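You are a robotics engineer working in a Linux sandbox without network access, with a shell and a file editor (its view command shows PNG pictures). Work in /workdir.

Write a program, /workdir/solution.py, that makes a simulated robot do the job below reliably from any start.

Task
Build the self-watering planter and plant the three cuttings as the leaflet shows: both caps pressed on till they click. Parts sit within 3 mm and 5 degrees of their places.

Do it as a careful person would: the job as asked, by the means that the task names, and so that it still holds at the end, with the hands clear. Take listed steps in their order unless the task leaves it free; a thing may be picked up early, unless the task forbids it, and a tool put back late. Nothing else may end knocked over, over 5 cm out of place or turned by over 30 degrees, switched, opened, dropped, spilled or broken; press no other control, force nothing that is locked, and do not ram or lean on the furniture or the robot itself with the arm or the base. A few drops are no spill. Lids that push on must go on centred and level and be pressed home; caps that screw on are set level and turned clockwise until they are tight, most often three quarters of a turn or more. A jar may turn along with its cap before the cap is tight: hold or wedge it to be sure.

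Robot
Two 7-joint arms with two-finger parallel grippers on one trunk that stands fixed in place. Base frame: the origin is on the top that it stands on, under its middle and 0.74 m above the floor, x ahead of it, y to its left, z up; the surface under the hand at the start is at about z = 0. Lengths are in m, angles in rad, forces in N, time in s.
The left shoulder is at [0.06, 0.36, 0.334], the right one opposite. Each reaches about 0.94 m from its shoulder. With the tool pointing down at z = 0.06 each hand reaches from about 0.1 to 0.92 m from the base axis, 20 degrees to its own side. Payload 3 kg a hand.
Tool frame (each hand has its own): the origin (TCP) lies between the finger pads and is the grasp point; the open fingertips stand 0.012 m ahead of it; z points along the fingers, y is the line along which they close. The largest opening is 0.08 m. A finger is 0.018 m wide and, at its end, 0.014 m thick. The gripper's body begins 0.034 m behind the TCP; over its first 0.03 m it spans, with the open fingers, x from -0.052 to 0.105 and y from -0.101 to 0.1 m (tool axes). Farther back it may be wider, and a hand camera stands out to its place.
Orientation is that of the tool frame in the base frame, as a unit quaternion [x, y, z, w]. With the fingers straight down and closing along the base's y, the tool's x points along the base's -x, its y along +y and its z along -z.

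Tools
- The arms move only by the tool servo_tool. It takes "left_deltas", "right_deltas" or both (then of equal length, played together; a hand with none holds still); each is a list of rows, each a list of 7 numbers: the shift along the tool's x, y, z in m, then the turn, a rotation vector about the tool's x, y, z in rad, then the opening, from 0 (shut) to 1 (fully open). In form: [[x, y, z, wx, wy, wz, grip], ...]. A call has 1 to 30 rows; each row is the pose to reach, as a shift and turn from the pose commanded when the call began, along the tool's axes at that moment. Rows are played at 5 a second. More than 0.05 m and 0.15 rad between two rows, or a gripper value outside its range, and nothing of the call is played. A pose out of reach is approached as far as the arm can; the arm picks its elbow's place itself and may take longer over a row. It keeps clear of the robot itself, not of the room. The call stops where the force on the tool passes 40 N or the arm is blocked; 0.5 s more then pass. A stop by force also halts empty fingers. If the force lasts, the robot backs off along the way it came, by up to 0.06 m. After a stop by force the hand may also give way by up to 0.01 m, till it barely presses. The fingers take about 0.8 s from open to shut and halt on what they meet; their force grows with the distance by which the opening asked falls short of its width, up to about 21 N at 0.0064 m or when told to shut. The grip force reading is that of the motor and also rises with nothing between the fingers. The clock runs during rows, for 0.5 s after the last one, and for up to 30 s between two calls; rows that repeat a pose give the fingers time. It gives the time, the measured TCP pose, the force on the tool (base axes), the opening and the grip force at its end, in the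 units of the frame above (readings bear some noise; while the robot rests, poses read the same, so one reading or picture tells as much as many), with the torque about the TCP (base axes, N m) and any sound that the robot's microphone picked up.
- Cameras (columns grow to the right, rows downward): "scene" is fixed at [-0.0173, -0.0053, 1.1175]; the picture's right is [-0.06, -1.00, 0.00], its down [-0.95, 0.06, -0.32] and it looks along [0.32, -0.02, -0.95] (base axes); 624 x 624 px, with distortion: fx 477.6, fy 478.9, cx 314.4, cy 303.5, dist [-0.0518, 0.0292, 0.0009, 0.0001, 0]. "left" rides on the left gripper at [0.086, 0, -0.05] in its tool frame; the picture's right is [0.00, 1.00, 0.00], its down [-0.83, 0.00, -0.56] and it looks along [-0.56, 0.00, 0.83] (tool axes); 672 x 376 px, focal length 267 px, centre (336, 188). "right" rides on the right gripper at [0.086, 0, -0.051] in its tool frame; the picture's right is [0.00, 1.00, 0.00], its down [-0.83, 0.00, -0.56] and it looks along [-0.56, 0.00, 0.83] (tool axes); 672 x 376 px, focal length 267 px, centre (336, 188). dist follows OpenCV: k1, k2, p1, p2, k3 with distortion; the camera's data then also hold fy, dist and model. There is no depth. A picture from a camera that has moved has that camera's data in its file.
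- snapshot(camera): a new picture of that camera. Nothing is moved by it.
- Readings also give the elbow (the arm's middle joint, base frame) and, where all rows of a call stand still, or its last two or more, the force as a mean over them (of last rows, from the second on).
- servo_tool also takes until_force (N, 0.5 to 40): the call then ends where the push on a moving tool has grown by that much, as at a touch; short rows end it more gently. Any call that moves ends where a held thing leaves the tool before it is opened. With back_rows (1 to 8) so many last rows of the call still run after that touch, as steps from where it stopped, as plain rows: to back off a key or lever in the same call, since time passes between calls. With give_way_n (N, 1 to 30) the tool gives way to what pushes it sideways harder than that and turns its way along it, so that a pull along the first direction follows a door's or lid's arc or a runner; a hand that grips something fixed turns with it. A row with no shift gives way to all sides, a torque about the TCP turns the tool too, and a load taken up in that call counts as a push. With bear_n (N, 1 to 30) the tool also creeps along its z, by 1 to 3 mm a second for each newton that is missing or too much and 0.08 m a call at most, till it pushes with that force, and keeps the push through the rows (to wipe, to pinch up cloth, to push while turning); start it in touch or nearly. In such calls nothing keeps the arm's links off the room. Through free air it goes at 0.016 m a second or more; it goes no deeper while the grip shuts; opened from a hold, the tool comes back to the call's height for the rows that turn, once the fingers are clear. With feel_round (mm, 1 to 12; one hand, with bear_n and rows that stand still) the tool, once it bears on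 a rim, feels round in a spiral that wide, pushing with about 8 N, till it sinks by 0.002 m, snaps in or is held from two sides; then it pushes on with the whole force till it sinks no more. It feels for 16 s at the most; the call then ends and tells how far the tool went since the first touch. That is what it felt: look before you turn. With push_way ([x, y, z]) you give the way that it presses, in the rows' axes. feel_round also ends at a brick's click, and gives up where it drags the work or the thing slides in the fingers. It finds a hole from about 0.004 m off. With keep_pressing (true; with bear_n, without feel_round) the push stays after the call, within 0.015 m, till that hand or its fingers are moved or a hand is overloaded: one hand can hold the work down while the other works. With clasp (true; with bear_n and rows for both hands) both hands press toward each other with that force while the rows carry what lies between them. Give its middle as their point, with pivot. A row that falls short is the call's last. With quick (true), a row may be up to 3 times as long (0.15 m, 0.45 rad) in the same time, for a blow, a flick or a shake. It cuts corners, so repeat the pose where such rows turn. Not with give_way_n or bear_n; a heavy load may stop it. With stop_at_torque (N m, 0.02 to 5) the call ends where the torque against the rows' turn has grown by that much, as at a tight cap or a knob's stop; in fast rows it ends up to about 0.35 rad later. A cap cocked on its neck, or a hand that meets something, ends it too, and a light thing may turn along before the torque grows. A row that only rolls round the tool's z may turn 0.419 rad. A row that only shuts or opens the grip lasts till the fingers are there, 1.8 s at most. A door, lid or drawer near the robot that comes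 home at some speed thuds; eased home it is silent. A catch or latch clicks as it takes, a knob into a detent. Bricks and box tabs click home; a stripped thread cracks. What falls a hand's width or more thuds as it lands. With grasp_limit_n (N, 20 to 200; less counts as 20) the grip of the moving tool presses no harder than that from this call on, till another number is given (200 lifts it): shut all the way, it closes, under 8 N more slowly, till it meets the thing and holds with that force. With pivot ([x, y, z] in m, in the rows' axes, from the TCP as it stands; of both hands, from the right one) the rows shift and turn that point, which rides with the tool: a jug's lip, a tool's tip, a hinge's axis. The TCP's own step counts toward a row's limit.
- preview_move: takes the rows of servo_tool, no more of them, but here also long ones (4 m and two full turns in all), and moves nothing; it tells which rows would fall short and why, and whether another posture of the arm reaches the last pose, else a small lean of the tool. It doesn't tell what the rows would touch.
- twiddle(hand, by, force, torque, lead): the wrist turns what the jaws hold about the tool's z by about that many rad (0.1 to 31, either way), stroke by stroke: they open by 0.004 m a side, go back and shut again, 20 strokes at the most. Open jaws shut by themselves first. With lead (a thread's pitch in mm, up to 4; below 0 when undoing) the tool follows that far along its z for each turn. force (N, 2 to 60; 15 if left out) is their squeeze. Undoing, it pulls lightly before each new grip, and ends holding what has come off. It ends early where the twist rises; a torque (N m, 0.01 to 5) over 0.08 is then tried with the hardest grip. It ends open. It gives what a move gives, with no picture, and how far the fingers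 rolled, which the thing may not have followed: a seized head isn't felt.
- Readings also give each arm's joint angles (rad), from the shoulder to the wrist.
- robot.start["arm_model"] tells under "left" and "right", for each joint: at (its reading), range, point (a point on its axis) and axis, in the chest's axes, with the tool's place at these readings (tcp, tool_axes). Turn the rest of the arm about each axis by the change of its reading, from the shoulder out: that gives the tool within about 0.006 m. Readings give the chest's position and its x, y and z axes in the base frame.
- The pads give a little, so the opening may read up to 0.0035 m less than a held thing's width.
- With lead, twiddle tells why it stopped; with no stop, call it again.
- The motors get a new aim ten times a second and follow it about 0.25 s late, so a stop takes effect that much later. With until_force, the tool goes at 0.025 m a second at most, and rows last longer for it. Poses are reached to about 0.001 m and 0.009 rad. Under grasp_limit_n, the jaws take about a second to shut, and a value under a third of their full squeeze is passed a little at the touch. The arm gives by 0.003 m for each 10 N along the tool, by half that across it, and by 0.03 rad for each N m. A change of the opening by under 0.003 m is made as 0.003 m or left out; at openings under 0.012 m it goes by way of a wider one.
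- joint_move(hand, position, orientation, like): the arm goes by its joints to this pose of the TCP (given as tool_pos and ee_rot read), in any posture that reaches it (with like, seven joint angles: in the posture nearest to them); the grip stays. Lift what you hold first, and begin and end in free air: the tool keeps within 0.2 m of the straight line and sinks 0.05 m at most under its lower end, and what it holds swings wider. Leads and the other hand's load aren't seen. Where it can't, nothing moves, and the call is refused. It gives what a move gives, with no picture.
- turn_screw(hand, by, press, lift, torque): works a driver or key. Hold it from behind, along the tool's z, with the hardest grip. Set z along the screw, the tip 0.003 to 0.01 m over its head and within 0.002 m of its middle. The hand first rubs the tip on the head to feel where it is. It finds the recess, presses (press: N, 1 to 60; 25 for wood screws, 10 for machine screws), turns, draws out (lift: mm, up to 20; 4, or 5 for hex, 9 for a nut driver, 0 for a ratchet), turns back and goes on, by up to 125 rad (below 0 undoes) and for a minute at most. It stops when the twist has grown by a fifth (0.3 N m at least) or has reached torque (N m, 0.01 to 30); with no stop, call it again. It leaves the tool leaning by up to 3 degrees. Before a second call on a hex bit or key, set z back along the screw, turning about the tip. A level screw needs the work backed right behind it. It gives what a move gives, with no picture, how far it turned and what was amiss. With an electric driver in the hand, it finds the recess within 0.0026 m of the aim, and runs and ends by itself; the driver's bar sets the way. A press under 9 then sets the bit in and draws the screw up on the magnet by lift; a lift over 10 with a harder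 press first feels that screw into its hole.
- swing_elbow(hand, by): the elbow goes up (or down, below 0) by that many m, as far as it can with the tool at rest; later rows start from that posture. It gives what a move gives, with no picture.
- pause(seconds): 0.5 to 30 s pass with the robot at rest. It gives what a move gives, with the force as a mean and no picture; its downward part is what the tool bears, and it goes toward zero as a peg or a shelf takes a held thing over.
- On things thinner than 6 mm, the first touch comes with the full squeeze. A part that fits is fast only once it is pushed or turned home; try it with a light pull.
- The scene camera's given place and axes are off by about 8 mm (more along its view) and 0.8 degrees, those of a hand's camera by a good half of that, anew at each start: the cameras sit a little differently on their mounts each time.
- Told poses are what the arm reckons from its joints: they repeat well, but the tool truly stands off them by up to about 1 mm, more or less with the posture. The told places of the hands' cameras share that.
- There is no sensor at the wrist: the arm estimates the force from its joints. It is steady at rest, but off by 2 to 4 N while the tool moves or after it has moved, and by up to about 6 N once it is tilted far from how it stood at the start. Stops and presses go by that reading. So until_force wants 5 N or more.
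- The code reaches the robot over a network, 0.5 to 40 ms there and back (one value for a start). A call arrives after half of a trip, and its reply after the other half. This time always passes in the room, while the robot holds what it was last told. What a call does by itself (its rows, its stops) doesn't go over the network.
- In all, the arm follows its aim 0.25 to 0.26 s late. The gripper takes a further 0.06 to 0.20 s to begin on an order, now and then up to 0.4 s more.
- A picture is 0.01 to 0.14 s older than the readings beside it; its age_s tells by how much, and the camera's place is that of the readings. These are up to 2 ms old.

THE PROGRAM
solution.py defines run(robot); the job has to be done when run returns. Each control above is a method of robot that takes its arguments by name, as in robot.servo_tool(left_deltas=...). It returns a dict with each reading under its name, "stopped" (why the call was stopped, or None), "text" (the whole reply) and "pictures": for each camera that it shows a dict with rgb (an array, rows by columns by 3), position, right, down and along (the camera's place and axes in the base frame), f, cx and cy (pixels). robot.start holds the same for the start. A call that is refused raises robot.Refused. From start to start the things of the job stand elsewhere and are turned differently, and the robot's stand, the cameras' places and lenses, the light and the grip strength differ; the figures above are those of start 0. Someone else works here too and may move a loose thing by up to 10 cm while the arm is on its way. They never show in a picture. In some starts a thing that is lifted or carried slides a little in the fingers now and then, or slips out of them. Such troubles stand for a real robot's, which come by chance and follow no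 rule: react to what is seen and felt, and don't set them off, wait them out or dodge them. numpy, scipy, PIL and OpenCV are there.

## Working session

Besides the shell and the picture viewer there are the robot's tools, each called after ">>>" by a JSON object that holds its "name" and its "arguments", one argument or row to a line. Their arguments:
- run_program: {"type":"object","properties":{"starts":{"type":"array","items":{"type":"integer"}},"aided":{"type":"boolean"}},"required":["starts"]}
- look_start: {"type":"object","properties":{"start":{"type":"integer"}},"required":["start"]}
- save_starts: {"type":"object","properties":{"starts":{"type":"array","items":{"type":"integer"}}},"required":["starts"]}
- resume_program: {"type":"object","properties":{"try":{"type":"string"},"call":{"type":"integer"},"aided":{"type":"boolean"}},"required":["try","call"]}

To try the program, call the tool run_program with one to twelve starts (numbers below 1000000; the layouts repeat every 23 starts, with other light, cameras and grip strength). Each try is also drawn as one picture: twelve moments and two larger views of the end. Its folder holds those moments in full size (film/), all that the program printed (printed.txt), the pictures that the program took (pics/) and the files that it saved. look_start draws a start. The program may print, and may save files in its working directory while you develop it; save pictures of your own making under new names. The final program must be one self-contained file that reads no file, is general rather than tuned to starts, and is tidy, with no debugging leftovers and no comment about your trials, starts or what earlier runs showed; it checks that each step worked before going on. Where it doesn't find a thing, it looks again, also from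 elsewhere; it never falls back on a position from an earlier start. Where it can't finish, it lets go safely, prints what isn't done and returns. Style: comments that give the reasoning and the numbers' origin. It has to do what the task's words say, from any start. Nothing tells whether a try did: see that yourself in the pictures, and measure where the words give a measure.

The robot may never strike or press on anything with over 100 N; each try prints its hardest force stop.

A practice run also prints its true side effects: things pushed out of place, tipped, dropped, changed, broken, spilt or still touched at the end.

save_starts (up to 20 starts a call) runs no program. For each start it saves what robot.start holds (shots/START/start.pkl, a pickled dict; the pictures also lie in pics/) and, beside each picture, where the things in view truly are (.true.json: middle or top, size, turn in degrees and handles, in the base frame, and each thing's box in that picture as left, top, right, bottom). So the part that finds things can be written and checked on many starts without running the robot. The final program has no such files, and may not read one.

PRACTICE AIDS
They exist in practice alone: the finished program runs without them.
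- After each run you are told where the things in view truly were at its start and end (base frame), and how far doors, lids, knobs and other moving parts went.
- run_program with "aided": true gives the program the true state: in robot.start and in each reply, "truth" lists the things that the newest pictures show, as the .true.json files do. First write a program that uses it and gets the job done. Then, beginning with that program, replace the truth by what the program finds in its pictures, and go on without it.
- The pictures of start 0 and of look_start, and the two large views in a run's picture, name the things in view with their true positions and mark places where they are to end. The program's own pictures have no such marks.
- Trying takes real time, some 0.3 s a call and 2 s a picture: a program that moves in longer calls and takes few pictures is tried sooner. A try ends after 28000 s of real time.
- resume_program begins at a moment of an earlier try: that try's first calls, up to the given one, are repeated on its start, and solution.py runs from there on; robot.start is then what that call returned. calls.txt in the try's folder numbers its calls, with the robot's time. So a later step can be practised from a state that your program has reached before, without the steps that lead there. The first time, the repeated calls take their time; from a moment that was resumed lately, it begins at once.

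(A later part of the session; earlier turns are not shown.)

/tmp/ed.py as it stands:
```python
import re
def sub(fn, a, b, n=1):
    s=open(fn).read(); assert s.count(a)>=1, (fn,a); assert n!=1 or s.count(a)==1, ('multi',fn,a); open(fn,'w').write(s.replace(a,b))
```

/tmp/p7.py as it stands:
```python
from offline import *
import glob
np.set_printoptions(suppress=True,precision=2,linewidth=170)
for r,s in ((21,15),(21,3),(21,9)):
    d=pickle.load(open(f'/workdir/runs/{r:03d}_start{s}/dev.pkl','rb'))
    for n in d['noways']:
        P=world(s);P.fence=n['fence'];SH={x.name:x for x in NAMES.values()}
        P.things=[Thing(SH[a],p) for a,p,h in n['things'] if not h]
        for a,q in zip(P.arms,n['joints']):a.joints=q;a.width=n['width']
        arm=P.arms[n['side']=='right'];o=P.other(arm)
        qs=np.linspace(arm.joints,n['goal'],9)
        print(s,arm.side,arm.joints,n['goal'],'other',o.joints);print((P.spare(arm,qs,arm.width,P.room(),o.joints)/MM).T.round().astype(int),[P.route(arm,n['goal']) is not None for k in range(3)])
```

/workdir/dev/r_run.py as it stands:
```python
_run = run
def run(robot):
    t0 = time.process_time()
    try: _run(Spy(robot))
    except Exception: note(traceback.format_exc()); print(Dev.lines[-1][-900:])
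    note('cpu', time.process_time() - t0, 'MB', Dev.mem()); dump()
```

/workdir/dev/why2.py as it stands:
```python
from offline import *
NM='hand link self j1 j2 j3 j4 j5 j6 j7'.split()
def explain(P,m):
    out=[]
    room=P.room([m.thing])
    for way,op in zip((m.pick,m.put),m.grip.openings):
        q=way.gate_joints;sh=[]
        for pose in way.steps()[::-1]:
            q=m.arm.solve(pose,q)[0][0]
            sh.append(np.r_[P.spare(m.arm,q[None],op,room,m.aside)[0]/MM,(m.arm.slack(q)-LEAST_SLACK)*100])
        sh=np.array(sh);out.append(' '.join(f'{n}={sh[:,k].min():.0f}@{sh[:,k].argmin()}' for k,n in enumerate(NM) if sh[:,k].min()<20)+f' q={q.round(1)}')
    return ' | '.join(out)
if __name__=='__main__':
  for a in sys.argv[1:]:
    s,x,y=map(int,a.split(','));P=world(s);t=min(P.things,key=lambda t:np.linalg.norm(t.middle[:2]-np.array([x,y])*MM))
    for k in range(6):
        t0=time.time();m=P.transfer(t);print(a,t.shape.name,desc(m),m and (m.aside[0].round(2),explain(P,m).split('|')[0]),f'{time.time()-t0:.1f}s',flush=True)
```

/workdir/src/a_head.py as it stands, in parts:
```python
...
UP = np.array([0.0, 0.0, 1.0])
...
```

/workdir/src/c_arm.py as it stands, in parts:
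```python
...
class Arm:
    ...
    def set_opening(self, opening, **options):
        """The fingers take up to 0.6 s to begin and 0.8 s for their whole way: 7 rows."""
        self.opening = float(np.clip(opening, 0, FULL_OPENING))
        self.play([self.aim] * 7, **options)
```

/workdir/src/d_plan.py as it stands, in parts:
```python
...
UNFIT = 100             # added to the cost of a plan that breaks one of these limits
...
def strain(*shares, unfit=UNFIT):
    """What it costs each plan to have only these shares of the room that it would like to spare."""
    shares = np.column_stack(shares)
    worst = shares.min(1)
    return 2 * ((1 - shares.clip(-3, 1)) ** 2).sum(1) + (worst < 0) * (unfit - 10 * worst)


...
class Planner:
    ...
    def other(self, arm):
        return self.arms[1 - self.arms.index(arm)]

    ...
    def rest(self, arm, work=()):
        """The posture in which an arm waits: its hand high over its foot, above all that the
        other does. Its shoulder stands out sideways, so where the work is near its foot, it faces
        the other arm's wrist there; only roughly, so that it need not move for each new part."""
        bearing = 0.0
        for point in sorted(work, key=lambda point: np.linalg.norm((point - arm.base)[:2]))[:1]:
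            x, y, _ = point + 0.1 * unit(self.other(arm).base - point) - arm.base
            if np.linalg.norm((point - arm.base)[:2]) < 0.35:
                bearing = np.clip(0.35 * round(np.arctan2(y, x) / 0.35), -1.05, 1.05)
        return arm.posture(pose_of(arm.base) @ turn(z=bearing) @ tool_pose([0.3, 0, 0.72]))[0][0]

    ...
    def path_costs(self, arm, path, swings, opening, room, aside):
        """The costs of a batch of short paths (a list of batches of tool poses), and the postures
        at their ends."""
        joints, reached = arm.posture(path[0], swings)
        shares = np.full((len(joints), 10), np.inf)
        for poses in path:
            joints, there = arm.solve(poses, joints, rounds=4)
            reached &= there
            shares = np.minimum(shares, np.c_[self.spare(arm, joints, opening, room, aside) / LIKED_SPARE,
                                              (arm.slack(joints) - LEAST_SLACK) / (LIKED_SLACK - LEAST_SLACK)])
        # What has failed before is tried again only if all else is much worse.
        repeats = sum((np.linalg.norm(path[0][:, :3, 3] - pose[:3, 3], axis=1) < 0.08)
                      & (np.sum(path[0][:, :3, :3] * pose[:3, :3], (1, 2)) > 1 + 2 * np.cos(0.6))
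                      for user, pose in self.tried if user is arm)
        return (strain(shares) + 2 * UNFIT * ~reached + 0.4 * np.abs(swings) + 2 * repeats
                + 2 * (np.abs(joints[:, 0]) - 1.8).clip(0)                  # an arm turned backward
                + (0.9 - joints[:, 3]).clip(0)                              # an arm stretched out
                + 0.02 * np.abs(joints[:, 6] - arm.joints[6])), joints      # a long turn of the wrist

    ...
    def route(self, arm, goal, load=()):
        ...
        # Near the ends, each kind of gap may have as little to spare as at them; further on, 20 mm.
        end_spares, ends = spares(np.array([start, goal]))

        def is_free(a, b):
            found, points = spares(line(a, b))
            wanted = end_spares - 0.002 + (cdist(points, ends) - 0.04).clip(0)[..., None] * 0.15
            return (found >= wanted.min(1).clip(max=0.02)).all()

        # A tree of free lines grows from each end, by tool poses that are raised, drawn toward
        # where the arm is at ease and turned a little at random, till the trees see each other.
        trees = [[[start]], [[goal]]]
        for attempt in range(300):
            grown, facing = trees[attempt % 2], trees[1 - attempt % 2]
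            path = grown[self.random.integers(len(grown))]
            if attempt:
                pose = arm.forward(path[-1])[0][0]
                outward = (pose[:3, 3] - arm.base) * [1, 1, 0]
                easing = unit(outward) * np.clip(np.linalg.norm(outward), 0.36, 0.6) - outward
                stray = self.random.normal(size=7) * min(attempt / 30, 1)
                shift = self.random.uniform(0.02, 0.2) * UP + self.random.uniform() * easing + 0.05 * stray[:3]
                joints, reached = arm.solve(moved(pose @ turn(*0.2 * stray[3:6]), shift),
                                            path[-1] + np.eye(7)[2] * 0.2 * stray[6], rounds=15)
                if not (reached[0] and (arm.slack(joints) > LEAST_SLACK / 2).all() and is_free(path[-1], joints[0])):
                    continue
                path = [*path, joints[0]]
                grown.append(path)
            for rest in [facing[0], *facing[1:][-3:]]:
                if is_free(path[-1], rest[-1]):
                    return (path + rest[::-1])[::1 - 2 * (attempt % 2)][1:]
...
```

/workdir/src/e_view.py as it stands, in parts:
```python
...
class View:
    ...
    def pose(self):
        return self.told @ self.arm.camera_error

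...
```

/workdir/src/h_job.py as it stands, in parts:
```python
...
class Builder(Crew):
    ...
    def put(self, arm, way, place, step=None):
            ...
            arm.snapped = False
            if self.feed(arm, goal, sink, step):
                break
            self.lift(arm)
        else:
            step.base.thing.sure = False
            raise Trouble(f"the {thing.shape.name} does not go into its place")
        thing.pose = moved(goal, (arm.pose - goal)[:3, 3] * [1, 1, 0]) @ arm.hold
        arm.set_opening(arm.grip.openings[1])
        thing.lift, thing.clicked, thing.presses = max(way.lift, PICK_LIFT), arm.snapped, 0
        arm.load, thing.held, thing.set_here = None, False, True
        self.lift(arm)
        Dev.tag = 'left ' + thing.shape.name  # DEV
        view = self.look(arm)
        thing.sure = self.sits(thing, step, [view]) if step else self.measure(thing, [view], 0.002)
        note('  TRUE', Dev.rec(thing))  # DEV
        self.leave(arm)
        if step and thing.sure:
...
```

```bash
cd /workdir && cat > /tmp/x.py <<'EOF'
from ed import sub
f='src/d_plan.py'
sub(f,'-1.05, 1.05)','-1.4, 1.4)')
sub(f,'''        # What has failed before is tried again only if all else is much worse.
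''','''        # The controller keeps the robot off itself, so a way that may be a little too tight for it
        # does no harm. That, and what has failed before, is tried only if all else is much worse.
        doubt = -shares[:, 2].clip(-0.6, 0)
        shares[:, 2] += doubt
''')
sub(f,'''        return (strain(shares) + 2 * UNFIT * ~reached + 0.4 * np.abs(swings) + 2 * repeats
''','''        return (strain(shares) + 2 * UNFIT * ~reached + 0.4 * np.abs(swings) + 20 * doubt + 2 * repeats
''')
sub(f,'''        # A tree of free lines grows from each end, by tool poses that are raised, drawn toward
        # where the arm is at ease and turned a little at random, till the trees see each other.
        trees = [[[start]], [[goal]]]
        for attempt in range(300):''','''        # A tree of free lines grows from each end, by tool poses that are drawn toward the height
        # and reach where the arm is at ease and changed at random, till the trees see each other.
        trees = [[[start]], [[goal]]]
        for attempt in range(600):''')
sub(f,'''                shift = self.random.uniform(0.02, 0.2) * UP + self.random.uniform() * easing + 0.05 * stray[:3]
''','''                rise = self.random.uniform(0.02, 0.2) * np.sign(0.5 - pose[2, 3])
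                shift = rise * UP + self.random.uniform() * easing + 0.06 * stray[:3]
''')
f='src/h_job.py'
sub(f,'''        arm.set_opening(arm.grip.openings[1])
        thing.lift''','''        # What is under strain follows one finger, so the fingers first give it just 2 mm each.
        arm.set_opening(arm.grip.width + 0.0042)
        arm.set_opening(arm.grip.openings[1])
        thing.lift''')
EOF
./py /tmp/x.py; ./build dev/r_run.py; export OMP_NUM_THREADS=1; ./py dev/why2.py 9,101,-242; sed -i 's/for k in range(3)\])/for k in range(8)])/' /tmp/p7.py; time ./py /tmp/p7.py | grep True.*\]\\\|False
```

```text
2364 solution.py
9,101,-242 wick l-29/-29g0=8.3 (np.float64(1.4), 'hand=0@4 self=-1@2 q=[ 1.4  0.6  0.1  2.1  1.5  0.1 -1.9] ') 5.0s
9,101,-242 wick l-30/-30g0=8.0 (np.float64(1.4), 'hand=0@4 self=-1@2 q=[ 0.2  1.4  1.1  2.1 -1.9  0.6  0.6] ') 4.5s
9,101,-242 wick l-28/-28g0=8.5 (np.float64(1.4), 'hand=0@4 self=-2@2 q=[ 1.6  0.6 -0.1  2.1  1.6  0.2 -1.9] ') 4.0s
9,101,-242 wick l-29/-29g0=8.7 (np.float64(1.4), 'hand=0@4 self=-2@2 q=[ 1.4  0.6  0.2  2.1  1.5  0.1 -1.9] ') 4.0s
9,101,-242 wick l-32/-32g0=7.2 (np.float64(1.4), 'hand=0@4 self=1@2 q=[ 0.7  0.8  0.6  2.  -2.   0.1  1.3] ') 4.2s
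9,101,-242 wick l-30/-30g0=7.3 (np.float64(1.4), 'hand=0@4 self=0@2 q=[ 0.5  0.9  0.8  2.  -1.8  0.2  0.9] ') 4.3s
 [  30  -52 -119 -128 -131  -70    9   48   24]] [True, True, True, True, True, True, True, True]
 [  30  -74 -124 -128 -130  -56   -2  -13   14]] [True, True, True, True, True, True, True, True]
 [ 48  48  48  48  48  48  48  35  16]] [False, False, False, False, False, False, False, False]
 [  48   48   18  -67 -130 -104 -110  -50   31]] [True, True, True, True, True, True, True, True]
 [ 48  48  42  -9 -62 -52 -91 -41  14]] [True, True, True, True, True, True, True, True]
real	1m55.090s
user	1m50.068s
sys	0m0.255s
```

>>> {"name": "run_program", "arguments": {
  "starts": [1,8,10,12,13,16,19,20],
  "aided": true
}}

```text
start 1: the program ran to its end; ended at 978 s after 496 calls; force stops 0; side effects: none; picture: runs/022_start1/film.png
truly, at the start (base frame, m): planter deck middle [0.372, 0.606, 0.018], turned 75.0 degrees; inner pot middle [0.412, 0.361, 0.02], turned 152.0 degrees; pothos cutting middle [0.282, -0.336, 0.06], turned 37.0 degrees; wick middle [0.412, -0.324, 0.018], turned 98.0 degrees; inner pot middle [0.451, 0.249, 0.02], turned 153.0 degrees; pothos cutting middle [0.073, 0.104, 0.06], turned 121.0 degrees; wick middle [0.154, -0.206, 0.018], turned -5.0 degrees; inner pot middle [0.402, 0.158, 0.02], turned -93.0 degrees; pothos cutting middle [0.123, -0.037, 0.06], turned -175.0 degrees; gauge tube middle [0.522, -0.038, 0.048], turned -124.0 degrees; gauge float middle [0.235, -0.19, 0.058], turned -90.0 degrees; cane arch middle [0.415, -0.083, 0.092], turned -90.0 degrees; cane arch middle [0.415, -0.208, 0.092], turned -90.0 degrees; gauge cap middle [0.113, 0.641, 0.015], turned 63.0 degrees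; leaflet middle [0.66, 0.148, 0.133], turned -90.0 degrees; planter trough middle [0.295, 0.2, 0.03], turned -90.0 degrees
truly, at the end (base frame, m): planter deck middle [0.295, 0.2, 0.071], turned -90.0 degrees; wick middle [0.287, 0.135, 0.026], turned 28.0 degrees; inner pot middle [0.412, 0.361, 0.02], turned 152.0 degrees; pothos cutting middle [0.282, -0.336, 0.06], turned 37.0 degrees; inner pot middle [0.451, 0.249, 0.02], turned 153.0 degrees; pothos cutting middle [0.073, 0.104, 0.06], turned 121.0 degrees; wick middle [0.287, 0.225, 0.026], turned -48.0 degrees; inner pot middle [0.402, 0.158, 0.02], turned -93.0 degrees; pothos cutting middle [0.123, -0.037, 0.06], turned -175.0 degrees; gauge tube middle [0.522, -0.038, 0.048], turned -124.0 degrees; gauge float middle [0.235, -0.19, 0.058], turned -90.0 degrees; cane arch middle [0.415, -0.083, 0.092], turned -90.0 degrees; cane arch middle [0.415, -0.208, 0.092], turned -90.0 degrees; filler cap middle [0.179, 0.372, 0.01], turned 86.0 degrees; gauge cap middle [0.113, 0.641, 0.015], turned 63.0 degrees; planter trough middle [0.295, 0.2, 0.03], turned -90.0 degrees
Trouble: no grip is to be had on the filler cap.
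Trouble: no grip is to be had on the filler cap.
Trouble: no grip is to be had on the filler cap.
Trouble: no grip is to be had on the filler cap.
Trouble: no grip is to be had on the filler cap.
Trouble: no grip is to be had on the filler cap.
Trouble: no grip is to be had on the filler cap.
Trouble: no grip is to be had on the filler cap.
~~^^^^^^
  File "solution.py", line 2223, in advance
    raise Trouble(f"no grip is to be had on the {step.shape.name}")
<run_path>.Trouble: no grip is to be had on the filler cap

During handling of the above exception, another exception occurred:

Traceback (most recent call last):
  File "solution.py", line 2362, in run
    try: _run(Spy(robot))
         ~~~~^^^^^^^^^^^^
  File "solution.py", line 2283, in run
    builder.build()
    ~~~~~~~~~~~~~^^
  File "solution.py", line 2266, in build
    self.report(trouble)
    ~~~~~~~~~~~^^^^^^^^^
  File "solution.py", line 2183, in report
    note('TROUBLE', trouble); Dev.trouble()  # DEV
                              ~~~~~~~~~~~^^
  File "solution.py", line 2356, in _trouble
    if Dev.troubles > 7: raise RuntimeError('dev cap on troubles')
                         ^^^^^^^^^^^^^^^^^^^^^^^^^^^^^^^^^^^^^^^^^
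RuntimeError: dev cap on troubles

start 8: the program ran to its end; ended at 1383 s after 880 calls; force stops 0; side effects: none; picture: runs/022_start8/film.png
truly, at the start (base frame, m): planter deck middle [0.471, 0.332, 0.018], turned 177.0 degrees; inner pot middle [0.416, 0.12, 0.02], turned -2.0 degrees; pothos cutting middle [0.504, -0.385, 0.06], turned -121.0 degrees; wick middle [0.178, -0.315, 0.018], turned 18.0 degrees; inner pot middle [0.178, -0.053, 0.02], turned -179.0 degrees; pothos cutting middle [0.321, -0.346, 0.065], turned -5.0 degrees; wick middle [0.472, -0.217, 0.018], turned 141.0 degrees; inner pot middle [0.428, -0.155, 0.02], turned -87.0 degrees; pothos cutting middle [0.276, -0.528, 0.06], turned -169.0 degrees; gauge tube middle [0.086, -0.183, 0.048], turned -6.0 degrees; gauge float middle [0.235, -0.39, 0.058], turned -90.0 degrees; cane arch middle [0.415, -0.282, 0.092], turned -90.0 degrees; cane arch middle [0.415, -0.407, 0.092], turned -90.0 degrees; filler cap middle [0.187, 0.187, 0.01], turned -135.0 degrees; leaflet middle [0.665, -0.03, 0.133], turned -91.0 degrees; parts board middle [0.33, -0.345, 0.015], turned -90.0 degrees
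truly, at the end (base frame, m): planter deck middle [0.295, -0.001, 0.071], turned -90.0 degrees; inner pot middle [0.287, 0.114, 0.06], turned -1.0 degrees; pothos cutting middle [0.286, 0.113, 0.104], turned -89.0 degrees; wick middle [0.287, -0.065, 0.026], turned 94.0 degrees; inner pot middle [0.287, 0.025, 0.06], turned -55.0 degrees; pothos cutting middle [0.286, 0.023, 0.104], turned -90.0 degrees; inner pot middle [0.287, -0.066, 0.06], turned -11.0 degrees; pothos cutting middle [0.285, -0.068, 0.104], turned -90.0 degrees; gauge tube middle [0.266, -0.14, 0.056], turned 139.0 degrees; gauge float middle [0.266, -0.139, 0.065], turned -163.0 degrees; cane arch middle [0.341, 0.104, 0.152], turned -90.0 degrees; cane arch middle [0.341, -0.036, 0.152], turned -90.0 degrees; filler cap middle [0.323, -0.141, 0.077], turned 91.0 degrees; gauge cap middle [0.266, -0.141, 0.114], turned -5.0 degrees
Trouble: a part slipped out of the right hand.
The planter is built and planted.

start 10: the program ran to its end; ended at 1364 s after 914 calls; force stops 0; side effects: planter dome on the floor; picture: runs/022_start10/film.png
truly, at the start (base frame, m): planter deck middle [0.296, 0.505, 0.018], turned 171.0 degrees; wick middle [0.138, -0.114, 0.018], turned -28.0 degrees; pothos cutting middle [0.453, 0.108, 0.06], turned 175.0 degrees; wick middle [0.305, -0.299, 0.018], turned 81.0 degrees; inner pot middle [0.411, 0.363, 0.02], turned 9.0 degrees; pothos cutting middle [0.163, 0.098, 0.06], turned -27.0 degrees; wick middle [0.486, -0.04, 0.018], turned 157.0 degrees; inner pot middle [0.436, 0.253, 0.02], turned 113.0 degrees; pothos cutting middle [0.539, -0.292, 0.06], turned -4.0 degrees; gauge tube middle [0.428, 0.05, 0.048], turned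 154.0 degrees; gauge float middle [0.197, -0.181, 0.058], turned -92.0 degrees; cane arch middle [0.38, -0.08, 0.092], turned -92.0 degrees; cane arch middle [0.376, -0.205, 0.092], turned -92.0 degrees; filler cap middle [0.15, 0.67, 0.01], turned 90.0 degrees; gauge cap middle [0.372, 0.64, 0.015], turned -134.0 degrees; leaflet middle [0.651, 0.123, 0.133], turned -93.0 degrees
truly, at the end (base frame, m): planter deck middle [0.296, 0.201, 0.071], turned -90.0 degrees; inner pot middle [0.288, 0.136, 0.06], turned -178.0 degrees; pothos cutting middle [0.453, 0.108, 0.06], turned 175.0 degrees; inner pot middle [0.287, 0.316, 0.06], turned -32.0 degrees; inner pot middle [0.287, 0.226, 0.06], turned 54.0 degrees; pothos cutting middle [0.539, -0.292, 0.06], turned -4.0 degrees; gauge tube middle [0.267, 0.061, 0.056], turned -130.0 degrees; gauge float middle [0.267, 0.062, 0.065], turned 111.0 degrees; cane arch middle [0.38, -0.08, 0.092], turned -92.0 degrees; cane arch middle [0.376, -0.205, 0.092], turned -92.0 degrees; filler cap middle [0.324, 0.061, 0.077], turned -79.0 degrees; gauge cap middle [0.379, 1.537, -0.725], turned 73.0 degrees
Trouble: the left hand was stopped: out of reach.
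Trouble: the left hand was stopped: out of reach.
Trouble: a part slipped out of the right hand.
Trouble: a part slipped out of the left hand.
Trouble: the gauge cap is not to be found.
Not done: gauge cap, cane arch, cane arch, cutting, cutting, cutting.

start 12: the program ran to its end; ended at 1504 s after 937 calls; force stops 0; side effects: none; picture: runs/022_start12/film.png
truly, at the start (base frame, m): planter deck middle [0.543, 0.412, 0.018], turned 72.0 degrees; wick middle [0.494, -0.19, 0.018], turned 94.0 degrees; inner pot middle [0.413, 0.135, 0.02], turned 47.0 degrees; pothos cutting middle [0.513, -0.381, 0.06], turned -124.0 degrees; wick middle [0.511, -0.145, 0.018], turned 81.0 degrees; inner pot middle [0.449, 0.044, 0.02], turned -97.0 degrees; pothos cutting middle [0.442, -0.117, 0.06], turned -61.0 degrees; wick middle [0.256, -0.195, 0.017], turned 103.0 degrees; inner pot middle [0.133, -0.033, 0.02], turned -47.0 degrees; pothos cutting middle [0.31, -0.491, 0.06], turned 133.0 degrees; gauge tube middle [0.153, -0.248, 0.048], turned -10.0 degrees; gauge float middle [0.235, -0.39, 0.058], turned -90.0 degrees; cane arch middle [0.415, -0.283, 0.092], turned -90.0 degrees; cane arch middle [0.415, -0.408, 0.092], turned -90.0 degrees; filler cap middle [0.201, 0.42, 0.01], turned 136.0 degrees; gauge cap middle [0.188, 0.124, 0.015], turned 59.0 degrees
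truly, at the end (base frame, m): planter deck middle [0.296, -0.001, 0.071], turned -90.0 degrees; inner pot middle [0.289, 0.114, 0.06], turned -72.0 degrees; pothos cutting middle [0.289, 0.021, 0.104], turned -90.0 degrees; inner pot middle [0.288, 0.024, 0.06], turned -150.0 degrees; pothos cutting middle [0.289, 0.113, 0.104], turned -89.0 degrees; inner pot middle [0.288, -0.067, 0.06], turned 141.0 degrees; pothos cutting middle [0.287, -0.069, 0.104], turned -89.0 degrees; gauge tube middle [0.267, -0.141, 0.056], turned 80.0 degrees; gauge float middle [0.267, -0.142, 0.065], turned -32.0 degrees; cane arch middle [0.341, 0.104, 0.152], turned -90.0 degrees; cane arch middle [0.34, -0.036, 0.153], turned -90.0 degrees; filler cap middle [0.324, -0.141, 0.077], turned -67.0 degrees; gauge cap middle [0.267, -0.141, 0.114], turned 2.0 degrees
The planter is built and planted.

start 13: the program ran to its end; ended at 1309 s after 852 calls; force stops 0; side effects: none; picture: runs/022_start13/film.png
truly, at the start (base frame, m): planter deck middle [0.316, 0.409, 0.018], turned 7.0 degrees; wick middle [0.137, 0.114, 0.018], turned -69.0 degrees; inner pot middle [0.417, 0.272, 0.02], turned 60.0 degrees; pothos cutting middle [0.321, -0.161, 0.065], turned -20.0 degrees; wick middle [0.189, -0.076, 0.018], turned 165.0 degrees; inner pot middle [0.459, 0.142, 0.02], turned -114.0 degrees; pothos cutting middle [0.087, -0.149, 0.06], turned 136.0 degrees; wick middle [0.118, -0.246, 0.018], turned -86.0 degrees; inner pot middle [0.471, 0.007, 0.02], turned 131.0 degrees; pothos cutting middle [0.52, -0.189, 0.06], turned 87.0 degrees; gauge tube middle [0.304, -0.416, 0.048], turned 53.0 degrees; gauge float middle [0.235, -0.29, 0.058],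 turned -90.0 degrees; cane arch middle [0.415, -0.182, 0.092], turned -90.0 degrees; cane arch middle [0.415, -0.307, 0.092], turned -90.0 degrees; filler cap middle [0.335, 0.572, 0.01], turned -152.0 degrees; gauge cap middle [0.075, 0.171, 0.015], turned -71.0 degrees
truly, at the end (base frame, m): planter deck middle [0.296, 0.1, 0.071], turned -90.0 degrees; inner pot middle [0.288, 0.215, 0.06], turned 57.0 degrees; pothos cutting middle [0.288, 0.214, 0.104], turned -90.0 degrees; inner pot middle [0.287, 0.125, 0.06], turned 119.0 degrees; pothos cutting middle [0.287, 0.031, 0.104], turned -89.0 degrees; wick middle [0.287, 0.035, 0.026], turned -166.0 degrees; inner pot middle [0.288, 0.034, 0.06], turned -93.0 degrees; pothos cutting middle [0.287, 0.123, 0.104], turned -90.0 degrees; gauge tube middle [0.268, -0.04, 0.056], turned -99.0 degrees; gauge float middle [0.268, -0.041, 0.065], turned -150.0 degrees; cane arch middle [0.342, 0.205, 0.152], turned -90.0 degrees; cane arch middle [0.342, 0.065, 0.152], turned -90.0 degrees; filler cap middle [0.324, -0.04, 0.077], turned 48.0 degrees; gauge cap middle [0.268, -0.04, 0.114], turned 51.0 degrees
The planter is built and planted.

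start 16: the program ran to its end; ended at 1254 s after 811 calls; force stops 0; side effects: none; picture: runs/022_start16/film.png
truly, at the start (base frame, m): planter deck middle [0.417, 0.424, 0.018], turned -178.0 degrees; wick middle [0.134, 0.103, 0.018], turned 107.0 degrees; inner pot middle [0.423, 0.244, 0.02], turned 128.0 degrees; pothos cutting middle [0.507, -0.367, 0.06], turned -110.0 degrees; wick middle [0.388, -0.403, 0.018], turned 123.0 degrees; inner pot middle [0.503, -0.112, 0.02], turned 158.0 degrees; pothos cutting middle [0.566, -0.237, 0.06], turned 99.0 degrees; wick middle [0.168, 0.078, 0.018], turned -36.0 degrees; inner pot middle [0.49, 0.06, 0.02], turned 135.0 degrees; pothos cutting middle [0.338, -0.461, 0.06], turned 163.0 degrees; gauge tube middle [0.151, -0.231, 0.048], turned -94.0 degrees; gauge float middle [0.225, -0.275, 0.058], turned -90.0 degrees; cane arch middle [0.406, -0.169, 0.092], turned -90.0 degrees; cane arch middle [0.405, -0.294, 0.092], turned -90.0 degrees; filler cap middle [0.203, 0.406, 0.01], turned 5.0 degrees; gauge cap middle [0.152, 0.239, 0.015], turned 122.0 degrees
truly, at the end (base frame, m): planter deck middle [0.296, 0.101, 0.071], turned -90.0 degrees; inner pot middle [0.288, 0.216, 0.06], turned 26.0 degrees; pothos cutting middle [0.288, 0.126, 0.104], turned -90.0 degrees; inner pot middle [0.289, 0.036, 0.06], turned -143.0 degrees; pothos cutting middle [0.288, 0.214, 0.104], turned -90.0 degrees; inner pot middle [0.288, 0.126, 0.06], turned 117.0 degrees; pothos cutting middle [0.289, 0.035, 0.104], turned -90.0 degrees; gauge tube middle [0.268, -0.039, 0.056], turned -8.0 degrees; gauge float middle [0.269, -0.038, 0.065], turned -128.0 degrees; cane arch middle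 [0.342, 0.206, 0.152], turned -90.0 degrees; cane arch middle [0.343, 0.066, 0.153], turned -90.0 degrees; filler cap middle [0.324, -0.039, 0.077], turned 159.0 degrees; gauge cap middle [0.268, -0.039, 0.114], turned 19.0 degrees
The planter is built and planted.

start 19: the program ran to its end; ended at 1537 s after 973 calls; force stops 0; side effects: none; picture: runs/022_start19/film.png
truly, at the start (base frame, m): planter deck middle [0.523, 0.326, 0.018], turned -179.0 degrees; wick middle [0.384, -0.504, 0.018], turned 26.0 degrees; inner pot middle [0.169, 0.073, 0.02], turned -121.0 degrees; pothos cutting middle [0.467, -0.055, 0.06], turned -6.0 degrees; wick middle [0.186, -0.468, 0.018], turned 157.0 degrees; inner pot middle [0.429, -0.134, 0.02], turned 47.0 degrees; pothos cutting middle [0.499, -0.354, 0.06], turned -105.0 degrees; wick middle [0.189, -0.009, 0.018], turned -52.0 degrees; inner pot middle [0.441, 0.123, 0.02], turned -118.0 degrees; pothos cutting middle [0.159, -0.224, 0.06], turned -31.0 degrees; gauge tube middle [0.116, -0.486, 0.048], turned 122.0 degrees; gauge float middle [0.24, -0.382, 0.058], turned -91.0 degrees; cane arch middle [0.421, -0.277, 0.092], turned -91.0 degrees; cane arch middle [0.42, -0.402, 0.092], turned -91.0 degrees; filler cap middle [0.068, 0.142, 0.01], turned -124.0 degrees; gauge cap middle [0.265, 0.42, 0.015], turned 165.0 degrees
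truly, at the end (base frame, m): planter deck middle [0.295, -0.001, 0.071], turned -90.0 degrees; inner pot middle [0.286, 0.114, 0.06], turned -8.0 degrees; pothos cutting middle [0.284, 0.113, 0.104], turned -90.0 degrees; inner pot middle [0.286, -0.066, 0.06], turned 127.0 degrees; pothos cutting middle [0.284, 0.023, 0.104], turned -90.0 degrees; inner pot middle [0.286, 0.024, 0.06], turned -45.0 degrees; pothos cutting middle [0.284, -0.069, 0.104], turned -91.0 degrees; gauge tube middle [0.266, -0.141, 0.056], turned -45.0 degrees; gauge float middle [0.266, -0.142, 0.065], turned 59.0 degrees; cane arch middle [0.341, 0.104, 0.152], turned -90.0 degrees; cane arch middle [0.342, -0.036, 0.153], turned -90.0 degrees; filler cap middle [0.322, -0.141, 0.077], turned 16.0 degrees; gauge cap middle [0.266, -0.141, 0.114], turned 21.0 degrees
Trouble: a part slipped out of the left hand.
The planter is built and planted.

start 20: the program ran to its end; ended at 1181 s after 764 calls; force stops 0; side effects: none; picture: runs/022_start20/film.png
truly, at the start (base frame, m): planter deck middle [0.343, 0.468, 0.018], turned 2.0 degrees; wick middle [0.127, 0.135, 0.018], turned 107.0 degrees; inner pot middle [0.416, 0.275, 0.02], turned 0.0 degrees; pothos cutting middle [0.499, 0.094, 0.06], turned 101.0 degrees; wick middle [0.161, -0.021, 0.018], turned -29.0 degrees; inner pot middle [0.132, 0.206, 0.02], turned 81.0 degrees; pothos cutting middle [0.526, -0.135, 0.06], turned 114.0 degrees; wick middle [0.145, 0.055, 0.018], turned 56.0 degrees; inner pot middle [0.413, 0.118, 0.02], turned 57.0 degrees; pothos cutting middle [0.3, -0.341, 0.06], turned 29.0 degrees; gauge tube middle [0.056, -0.159, 0.048], turned 121.0 degrees; gauge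 float middle [0.235, -0.19, 0.058], turned -90.0 degrees; cane arch middle [0.415, -0.083, 0.092], turned -90.0 degrees; cane arch middle [0.415, -0.208, 0.092], turned -90.0 degrees; filler cap middle [0.328, 0.582, 0.01], turned 28.0 degrees; gauge cap middle [0.21, 0.59, 0.015], turned -133.0 degrees
truly, at the end (base frame, m): planter deck middle [0.295, 0.201, 0.071], turned -90.0 degrees; inner pot middle [0.288, 0.316, 0.06], turned 27.0 degrees; pothos cutting middle [0.286, 0.314, 0.104], turned -90.0 degrees; inner pot middle [0.287, 0.225, 0.06], turned 114.0 degrees; pothos cutting middle [0.286, 0.223, 0.104], turned -90.0 degrees; inner pot middle [0.287, 0.136, 0.06], turned 3.0 degrees; pothos cutting middle [0.285, 0.133, 0.104], turned -90.0 degrees; gauge tube middle [0.267, 0.061, 0.056], turned 32.0 degrees; gauge float middle [0.266, 0.06, 0.065], turned 159.0 degrees; cane arch middle [0.341, 0.305, 0.152], turned 90.0 degrees; cane arch middle [0.341, 0.166, 0.152], turned -90.0 degrees; filler cap middle [0.323, 0.061, 0.077], turned -52.0 degrees; gauge cap middle [0.267, 0.061, 0.114], turned -102.0 degrees
Trouble: something is not where it was.
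The planter is built and planted.
```

```bash
cd /workdir; dev/lg 022 10 p 210 "find \|  sits" | tail -n +8 | head -60; grep -n "STOP" runs/022_start{8,19}/log.txt runs/021_start6/log.txt | cut -c1-200
```

```text
[284s #198] PLAN wick right [486.  -38.9  18. ] g 0 p14y-30 p14y15 0.54 True
[327s #225]   fed True [ 0.4 -0.2 -0.3] [ 0.8 -0.3  1.3]
[335s #230] PLAN wick left [ 139.1 -112.5   18. ] g 0 p18y-19 p18y-44 1.32 True
[380s #260]   fed True [1.1 0.1 0.4] [-0.3 -1.   1.1]
[388s #265] PLAN wick left [ 304.6 -297.5   18. ] g 0 p15y162 p15y-7 0.43 True
[433s #294]   fed True [ 0.3 -0.1 -0.7] [ 0. -1.  0.]
[441s #299] PLAN pot right [180.5 271.7  20. ] g 0 p-21y147 p-21y55 5.13 [ 684. -227.    0.]
[496s #331]   fed True [ 0.1  0.6 -0.3] [-0.1 -0.6  2.4]
[503s #336] PLAN deck left [295.7 507.1  18. ] g 0 p35y81 p35y-180 2.12 True
[525s #342] REFUSED joint_move it found no way there; nothing moved
[529s #343] SHORT 85, -0.028] left_elbow: [-0.1002, 0.2498, 0.5969] left hand out of reach, approached as far as the arm can: row 15 (row 15: the arm would meet the robot's body; short by 0.006 m and 0.017 rad)
[529s #343] TROUBLE the left hand was stopped: out of reach
[529s #343] PLAN deck left [295.7 507.1  18. ] g 0 p29y81 p29y-180 1.92 True
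[560s #365] REFUSED joint_move it found no way there; nothing moved
[564s #366] SHORT 166, -0.585] left_elbow: [-0.012, 0.3438, 0.6519] left hand out of reach, approached as far as the arm can: row 14 (row 14: the arm would meet the robot's body; short by 0.014 m and 0.087 rad)
[564s #366] TROUBLE the left hand was stopped: out of reach
[581s #379]   fed True [-1.7  1.1  0.5] [-4.1 -2.6  2.1]
[618s #406] inspect deck 5 [661. 622.  18.] 2.20/0.62@661,622,18/0 1.60/0.62@661,621,18/0 [-0.8  2.5  0. ] tilt 0.0/0 yaw -63.7/-64.0
[618s #406] PLAN deck left [661.2 622.5  18. ] g 0 p11y26 p11y0 1.97 True
[666s #440]   fed True [ 0.2 -0.2  1.5] [ 0.8 -2.3 -0.8]
[673s #445] PLAN filler cap left [150.4 670.9  11. ] g 0 p15y94 p15y-75 0.17 True
[712s #471]   fed True [-0.1  0.2  1.3] [-0.3 -2.9  2. ]
[736s #485]   touch [0.2 0.2 0.3] [1.1 0.6 1.5]
[738s #486]   pressed 15 [0.5 0.3 0.3] [ 1.  -0.7  3.4] False
[743s #488]   pressed 25 [-0.2 -0.1 -0.2] [-2.1 -3.8 15.6] False
[748s #490] SOUND servo_tool heard: snap
[748s #490]   pressed 35 [-0.6  0.1 -1.1] [-3.3 -7.9 28.7] True
[753s #493] PLAN pot left [411.1 364.4  20. ] g 0 p34y46 p34y5 1.25 True
[789s #518]   fed True [-0.1  0.5  0.4] [-0.5 -1.9  1.7]
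[796s #523] PLAN pot left [436.2 254.2  20. ] g 0 p28y-4 p28y-63 1.34 True
[828s #545]   fed True [ 0.1 -0.4  0.6] [ 0.4 -3.   1.8]
[836s #550] PLAN pot right [ 683.9 -224.9   20. ] g 0 p-4y-31 p-4y127 0.64 True
[860s #567] STOP servo_tool stopped in row 5 (right hand): the held thing left the tool; the commanded pose is now the measured one
[860s #567] TROUBLE a part slipped out of the right hand
[892s #590] PLAN pot right [ 674.7 -224.3   20. ] g 0 p7y142 p7y125 0.29 True
[934s #617]   fed True [ 0.1  0.7 -0.4] [0.3 0.7 0.8]
[941s #622] PLAN gauge tube right [428.   51.   47.5] g 0 p1y101 p1y-178 0.19 True
[974s #646]   fed True [ 0.5  0.1 58.1] [-0.5 -0.9  0.8]
[979s #647] STOP servo_tool stopped in row 3 (right hand): it sank and bears again, or is held from two sides; the commanded pose is now the measured one
[979s #647]   felt [-0.   0.3  2.9] [0.  0.7 1.9]
[987s #652] PLAN gauge float left [ 197.3 -180.    57.2] g 0 p3y4 p3y-153 0.31 True
[1040s #682]   fed True [0.1 0.2 0.1] [ 1.1 -2.4  1.5]
[1049s #687] PLAN gauge cap left [372.  640.8  15.1] g 0 p-1y46 p89y-92 1.70 True
[1080s #705] STOP joint_move stopped (left hand): the held thing left the tool; the commanded pose is now the measured one
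[1080s #705] SOUND joint_move heard: thud stopped (left hand): the held thing left the tool; the commanded pos
[1080s #705] TROUBLE a part slipped out of the left hand
[1083s #706] SOUND joint_move heard: thud, thud, thud
[1359s #911] TROUBLE the gauge cap is not to be found
[1364s #914] cpu 253.37 MB 364
runs/022_start8/log.txt:294:[708s #452] STOP servo_tool stopped in row 3 (right hand): it sank and bears again, or is held from two sides; the commanded pose is now the measured one
runs/022_start8/log.txt:391:[949s #600] STOP joint_move stopped (right hand): the held thing left the tool; the commanded pose is now the measured one
runs/022_start19/log.txt:386:[1038s #648] STOP servo_tool stopped in row 5 (left hand): the held thing left the tool; the commanded pose is now the measured one
runs/021_start6/log.txt:129:[264s #188] STOP joint_move stopped (right hand): the held thing left the tool; the commanded pose is now the measured one
runs/021_start6/log.txt:162:[338s #239] STOP servo_tool stopped in row 3 (right hand): it sank and bears again, or is held from two sides; the commanded pose is now the measured one
runs/021_start6/log.txt:184:[417s #282] STOP servo_tool stopped in row 3 (left hand): it sank and bears again, or is held from two sides; the commanded pose is now the measured one
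runs/021_start6/log.txt:413:[1035s #654] STOP servo_tool stopped in row 3 (right hand): it sank and bears again, or is held from two sides; the commanded pose is now the measured one
```

View /workdir/runs/022_start1/film.png

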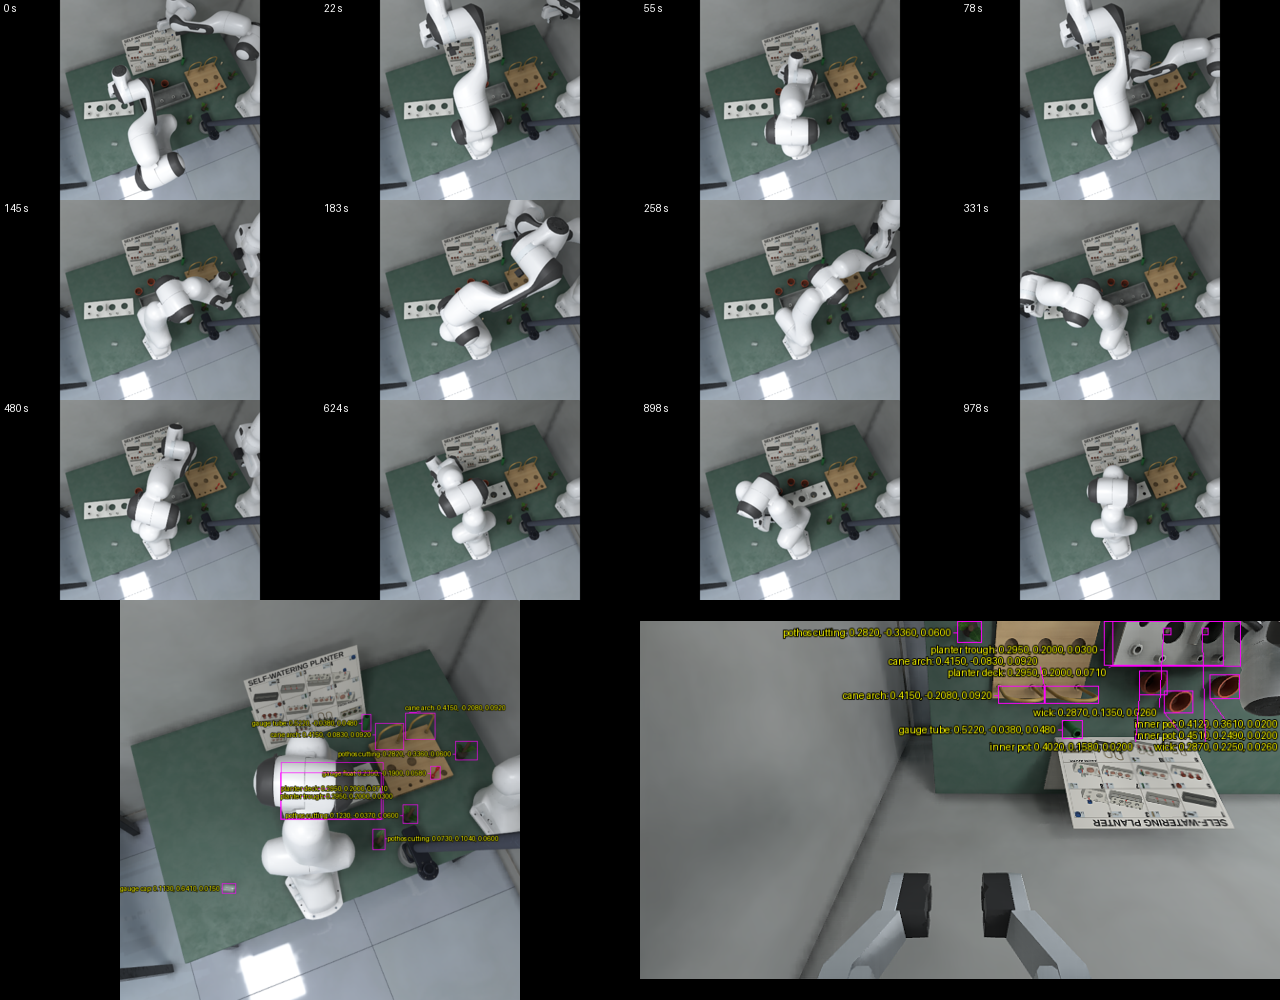

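```bash
cd /workdir && for f in $(grep -l "left the tool" runs/01[4-9]*/log.txt runs/02*/log.txt); do echo "== $f"; grep -v "view cost\|measure\|posture\|SOUND\|TROUBLE" $f | grep -B4 "left the tool" | grep -v "^--" | cut -c1-150; done; sed -n '700,708p' runs/022_start10/calls.txt | cut -c1-250
```

```text
== runs/014_start11/log.txt
== runs/016_start13/log.txt
  File "solution.py", line 556, in move
    self.heed(self.play([between(knots[k], knots[k + 1], place - k) for k, place in zip(whole, places)]))
    ~~~~~~~~~^^^^^^^^^^^^^^^^^^^^^^^^^^^^^^^^^^^^^^^^^^^^^^^^^^^^^^^^^^^^^^^^^^^^^^^^^^^^^^^^^^^^^^^^^^^^
  File "solution.py", line 540, in heed
    raise Slip(self) if "left the tool" in stopped else Trouble(f"the {self.side} hand was stopped: {stopped}")
== runs/016_start15/log.txt
  File "solution.py", line 556, in move
    self.heed(self.play([between(knots[k], knots[k + 1], place - k) for k, place in zip(whole, places)]))
    ~~~~~~~~~^^^^^^^^^^^^^^^^^^^^^^^^^^^^^^^^^^^^^^^^^^^^^^^^^^^^^^^^^^^^^^^^^^^^^^^^^^^^^^^^^^^^^^^^^^^^
  File "solution.py", line 540, in heed
    raise Slip(self) if "left the tool" in stopped else Trouble(f"the {self.side} hand was stopped: {stopped}")
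== runs/016_start7/log.txt
  File "solution.py", line 556, in move
    self.heed(self.play([between(knots[k], knots[k + 1], place - k) for k, place in zip(whole, places)]))
    ~~~~~~~~~^^^^^^^^^^^^^^^^^^^^^^^^^^^^^^^^^^^^^^^^^^^^^^^^^^^^^^^^^^^^^^^^^^^^^^^^^^^^^^^^^^^^^^^^^^^^
  File "solution.py", line 540, in heed
    raise Slip(self) if "left the tool" in stopped else Trouble(f"the {self.side} hand was stopped: {stopped}")
== runs/017_start14/log.txt
== runs/019_start18/log.txt
== runs/019_start7/log.txt
== runs/021_start6/log.txt
== runs/022_start10/log.txt
== runs/022_start19/log.txt
== runs/022_start8/log.txt
700 1072.6 s snapshot
701 1074.2 s servo_tool
702 1079.1 s joint_move
703 1080.5 s joint_move
704 1083.1 s joint_move
705 1084.2 s servo_tool
706 1084.3 s snapshot
707 1086.4 s joint_move
708 1088.0 s joint_move
```

```bash
cd /workdir && for f in $(grep -l "left the tool" runs/014*/log.txt runs/01[7-9]*/log.txt runs/02*/log.txt); do echo "== $f"; grep -v "view cost\|  measure\|posture\|SOUND\|TROUBLE" $f | grep -B4 "STOP.*left the tool" | grep -v "^--\|arrived" | cut -c1-120; done
```

```text
== runs/014_start11/log.txt
[787s #468]   hold 0.50 0.79 97 [ 0.  -0.2 -0.1] [-0.1 -0.   0. ] err [0.5 1.8 0.4] tilt 0.3/1 yaw -89.6/-89.0
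[791s #471]   TRUE ([0.284, 0.213, 0.104], [0.044, 0.164], 0, -89.0)
[792s #472] PLAN cutting left [ 322. -330.   65.] p-12y-80 p-12y-180 0.77 True
[823s #485]   width 11.60
[824s #486] STOP servo_tool stopped in row 5 (left hand): the held thing left the tool; the commanded pose is now the me
== runs/017_start14/log.txt
[756s #504]   width 10.50
[757s #506]   hold 0.50 0.66 155 [-0.1  0.  -0. ] [ 0.3 -0.1 -0. ] err [ 0.1 -0.4  0.1] tilt 0.4/0
[757s #506]   hold 3.00 0.67 157 [-1.   0.   0.4] [ 0.3  0.3 -0. ] err [ 0.1 -1.  -0.3] tilt 0.3/0
[757s #506]   hold 7.00 0.67 156 [-1.3  0.   0.7] [ 0.3  0.4 -0. ] err [ 0.1 -1.2 -0.5] tilt 0.4/0
[759s #507] STOP servo_tool stopped in row 5 (left hand): the held thing left the tool; the commanded pose is now the me
== runs/019_start18/log.txt
[452s #302] PLAN deck left [492.6 287.2  18. ] g 0 p6y-93 p6y0 0.05 True
[482s #320]   width 8.10
[484s #321] STOP servo_tool stopped in row 6 (left hand): the held thing left the tool; the commanded pose is now the me
== runs/019_start7/log.txt
[385s #247]   TRUE ([0.287, 0.125, 0.026], [0.008, 0.044], 0, -112.0)
[386s #248] PLAN cutting right [  94.4 -144.7   60. ] g 0 p38y50 p38y139 0.60 [ 630. -283.    0.]
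[417s #261]   width 11.10
[419s #262] STOP servo_tool stopped in row 5 (right hand): the held thing left the tool; the commanded pose is now the m
== runs/021_start6/log.txt
[235s #170] PLAN wick right [462.2  -2.1  18. ] g 0 p-1y-31 p-1y93 0.15 True
[258s #183]   width 10.80
[259s #185]   hold 0.50 0.94 62 [-0.  -0.   0.1] [ 0.1 -0.4 -0. ] err [ 0.9  0.5 -0.1] tilt 0.3/0
[264s #188] STOP joint_move stopped (right hand): the held thing left the tool; the commanded pose is now the measured o
== runs/022_start10/log.txt
[836s #550] PLAN pot right [ 683.9 -224.9   20. ] g 0 p-4y-31 p-4y127 0.64 True
[857s #564]   width 54.20
[859s #566]   hold 0.50 0.81 189 [-0.2 -0.1  0.4] [-0.1 -0.1  0. ] err [-0.2 -0.5 -0.3] tilt 0.1/0
[860s #567] STOP servo_tool stopped in row 5 (right hand): the held thing left the tool; the commanded pose is now the m
[1071s #700]   width 28.80
[1072s #702]   hold 0.50 0.89 44 [-0.1  0.1 -0. ] [ 0.   0.2 -0. ] err [-0.1  0.2  0.3] tilt 89.6/90
[1072s #702]   hold 3.00 1.00 49 [-1.2  0.2  0.8] [-0.1  0.8 -0.1] err [ 0.6  1.1 -0.7] tilt 89.0/90
[1072s #702]   hold 7.00 0.98 47 [-1.1  0.1  0.7] [-0.4  1.5 -0.1] err [ 0.5  1.  -0.7] tilt 88.3/90
[1080s #705] STOP joint_move stopped (left hand): the held thing left the tool; the commanded pose is now the measured o
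== runs/022_start19/log.txt
[1029s #641]   width 28.10
[1030s #643]   hold 0.50 0.99 87 [ 0.4 -0.1  0.1] [-0.   0.5  0.1] err [-1.8 -0.6  0.3] tilt 89.8/90
[1038s #648] STOP servo_tool stopped in row 5 (left hand): the held thing left the tool; the commanded pose is now the m
== runs/022_start8/log.txt
[944s #596]   width 10.70
[945s #598]   hold 0.50 0.95 42 [ 0. -0. -0.] [-0.1  0.4 -0.1] err [ 0.  -0.2 -1.3] tilt 0.5/0
[945s #598]   hold 3.00 0.93 43 [ 0.3 -0.  -0.2] [-0.1  0.4 -0.1] err [-0.  -0.2 -0.9] tilt 0.5/0
[945s #598]   hold 7.00 0.89 46 [ 0.2 -0.  -0.3] [-0.4  1.7  0. ] err [-0.9  0.5 -0.9] tilt 1.7/0
[949s #600] STOP joint_move stopped (right hand): the held thing left the tool; the commanded pose is now the measured o
```

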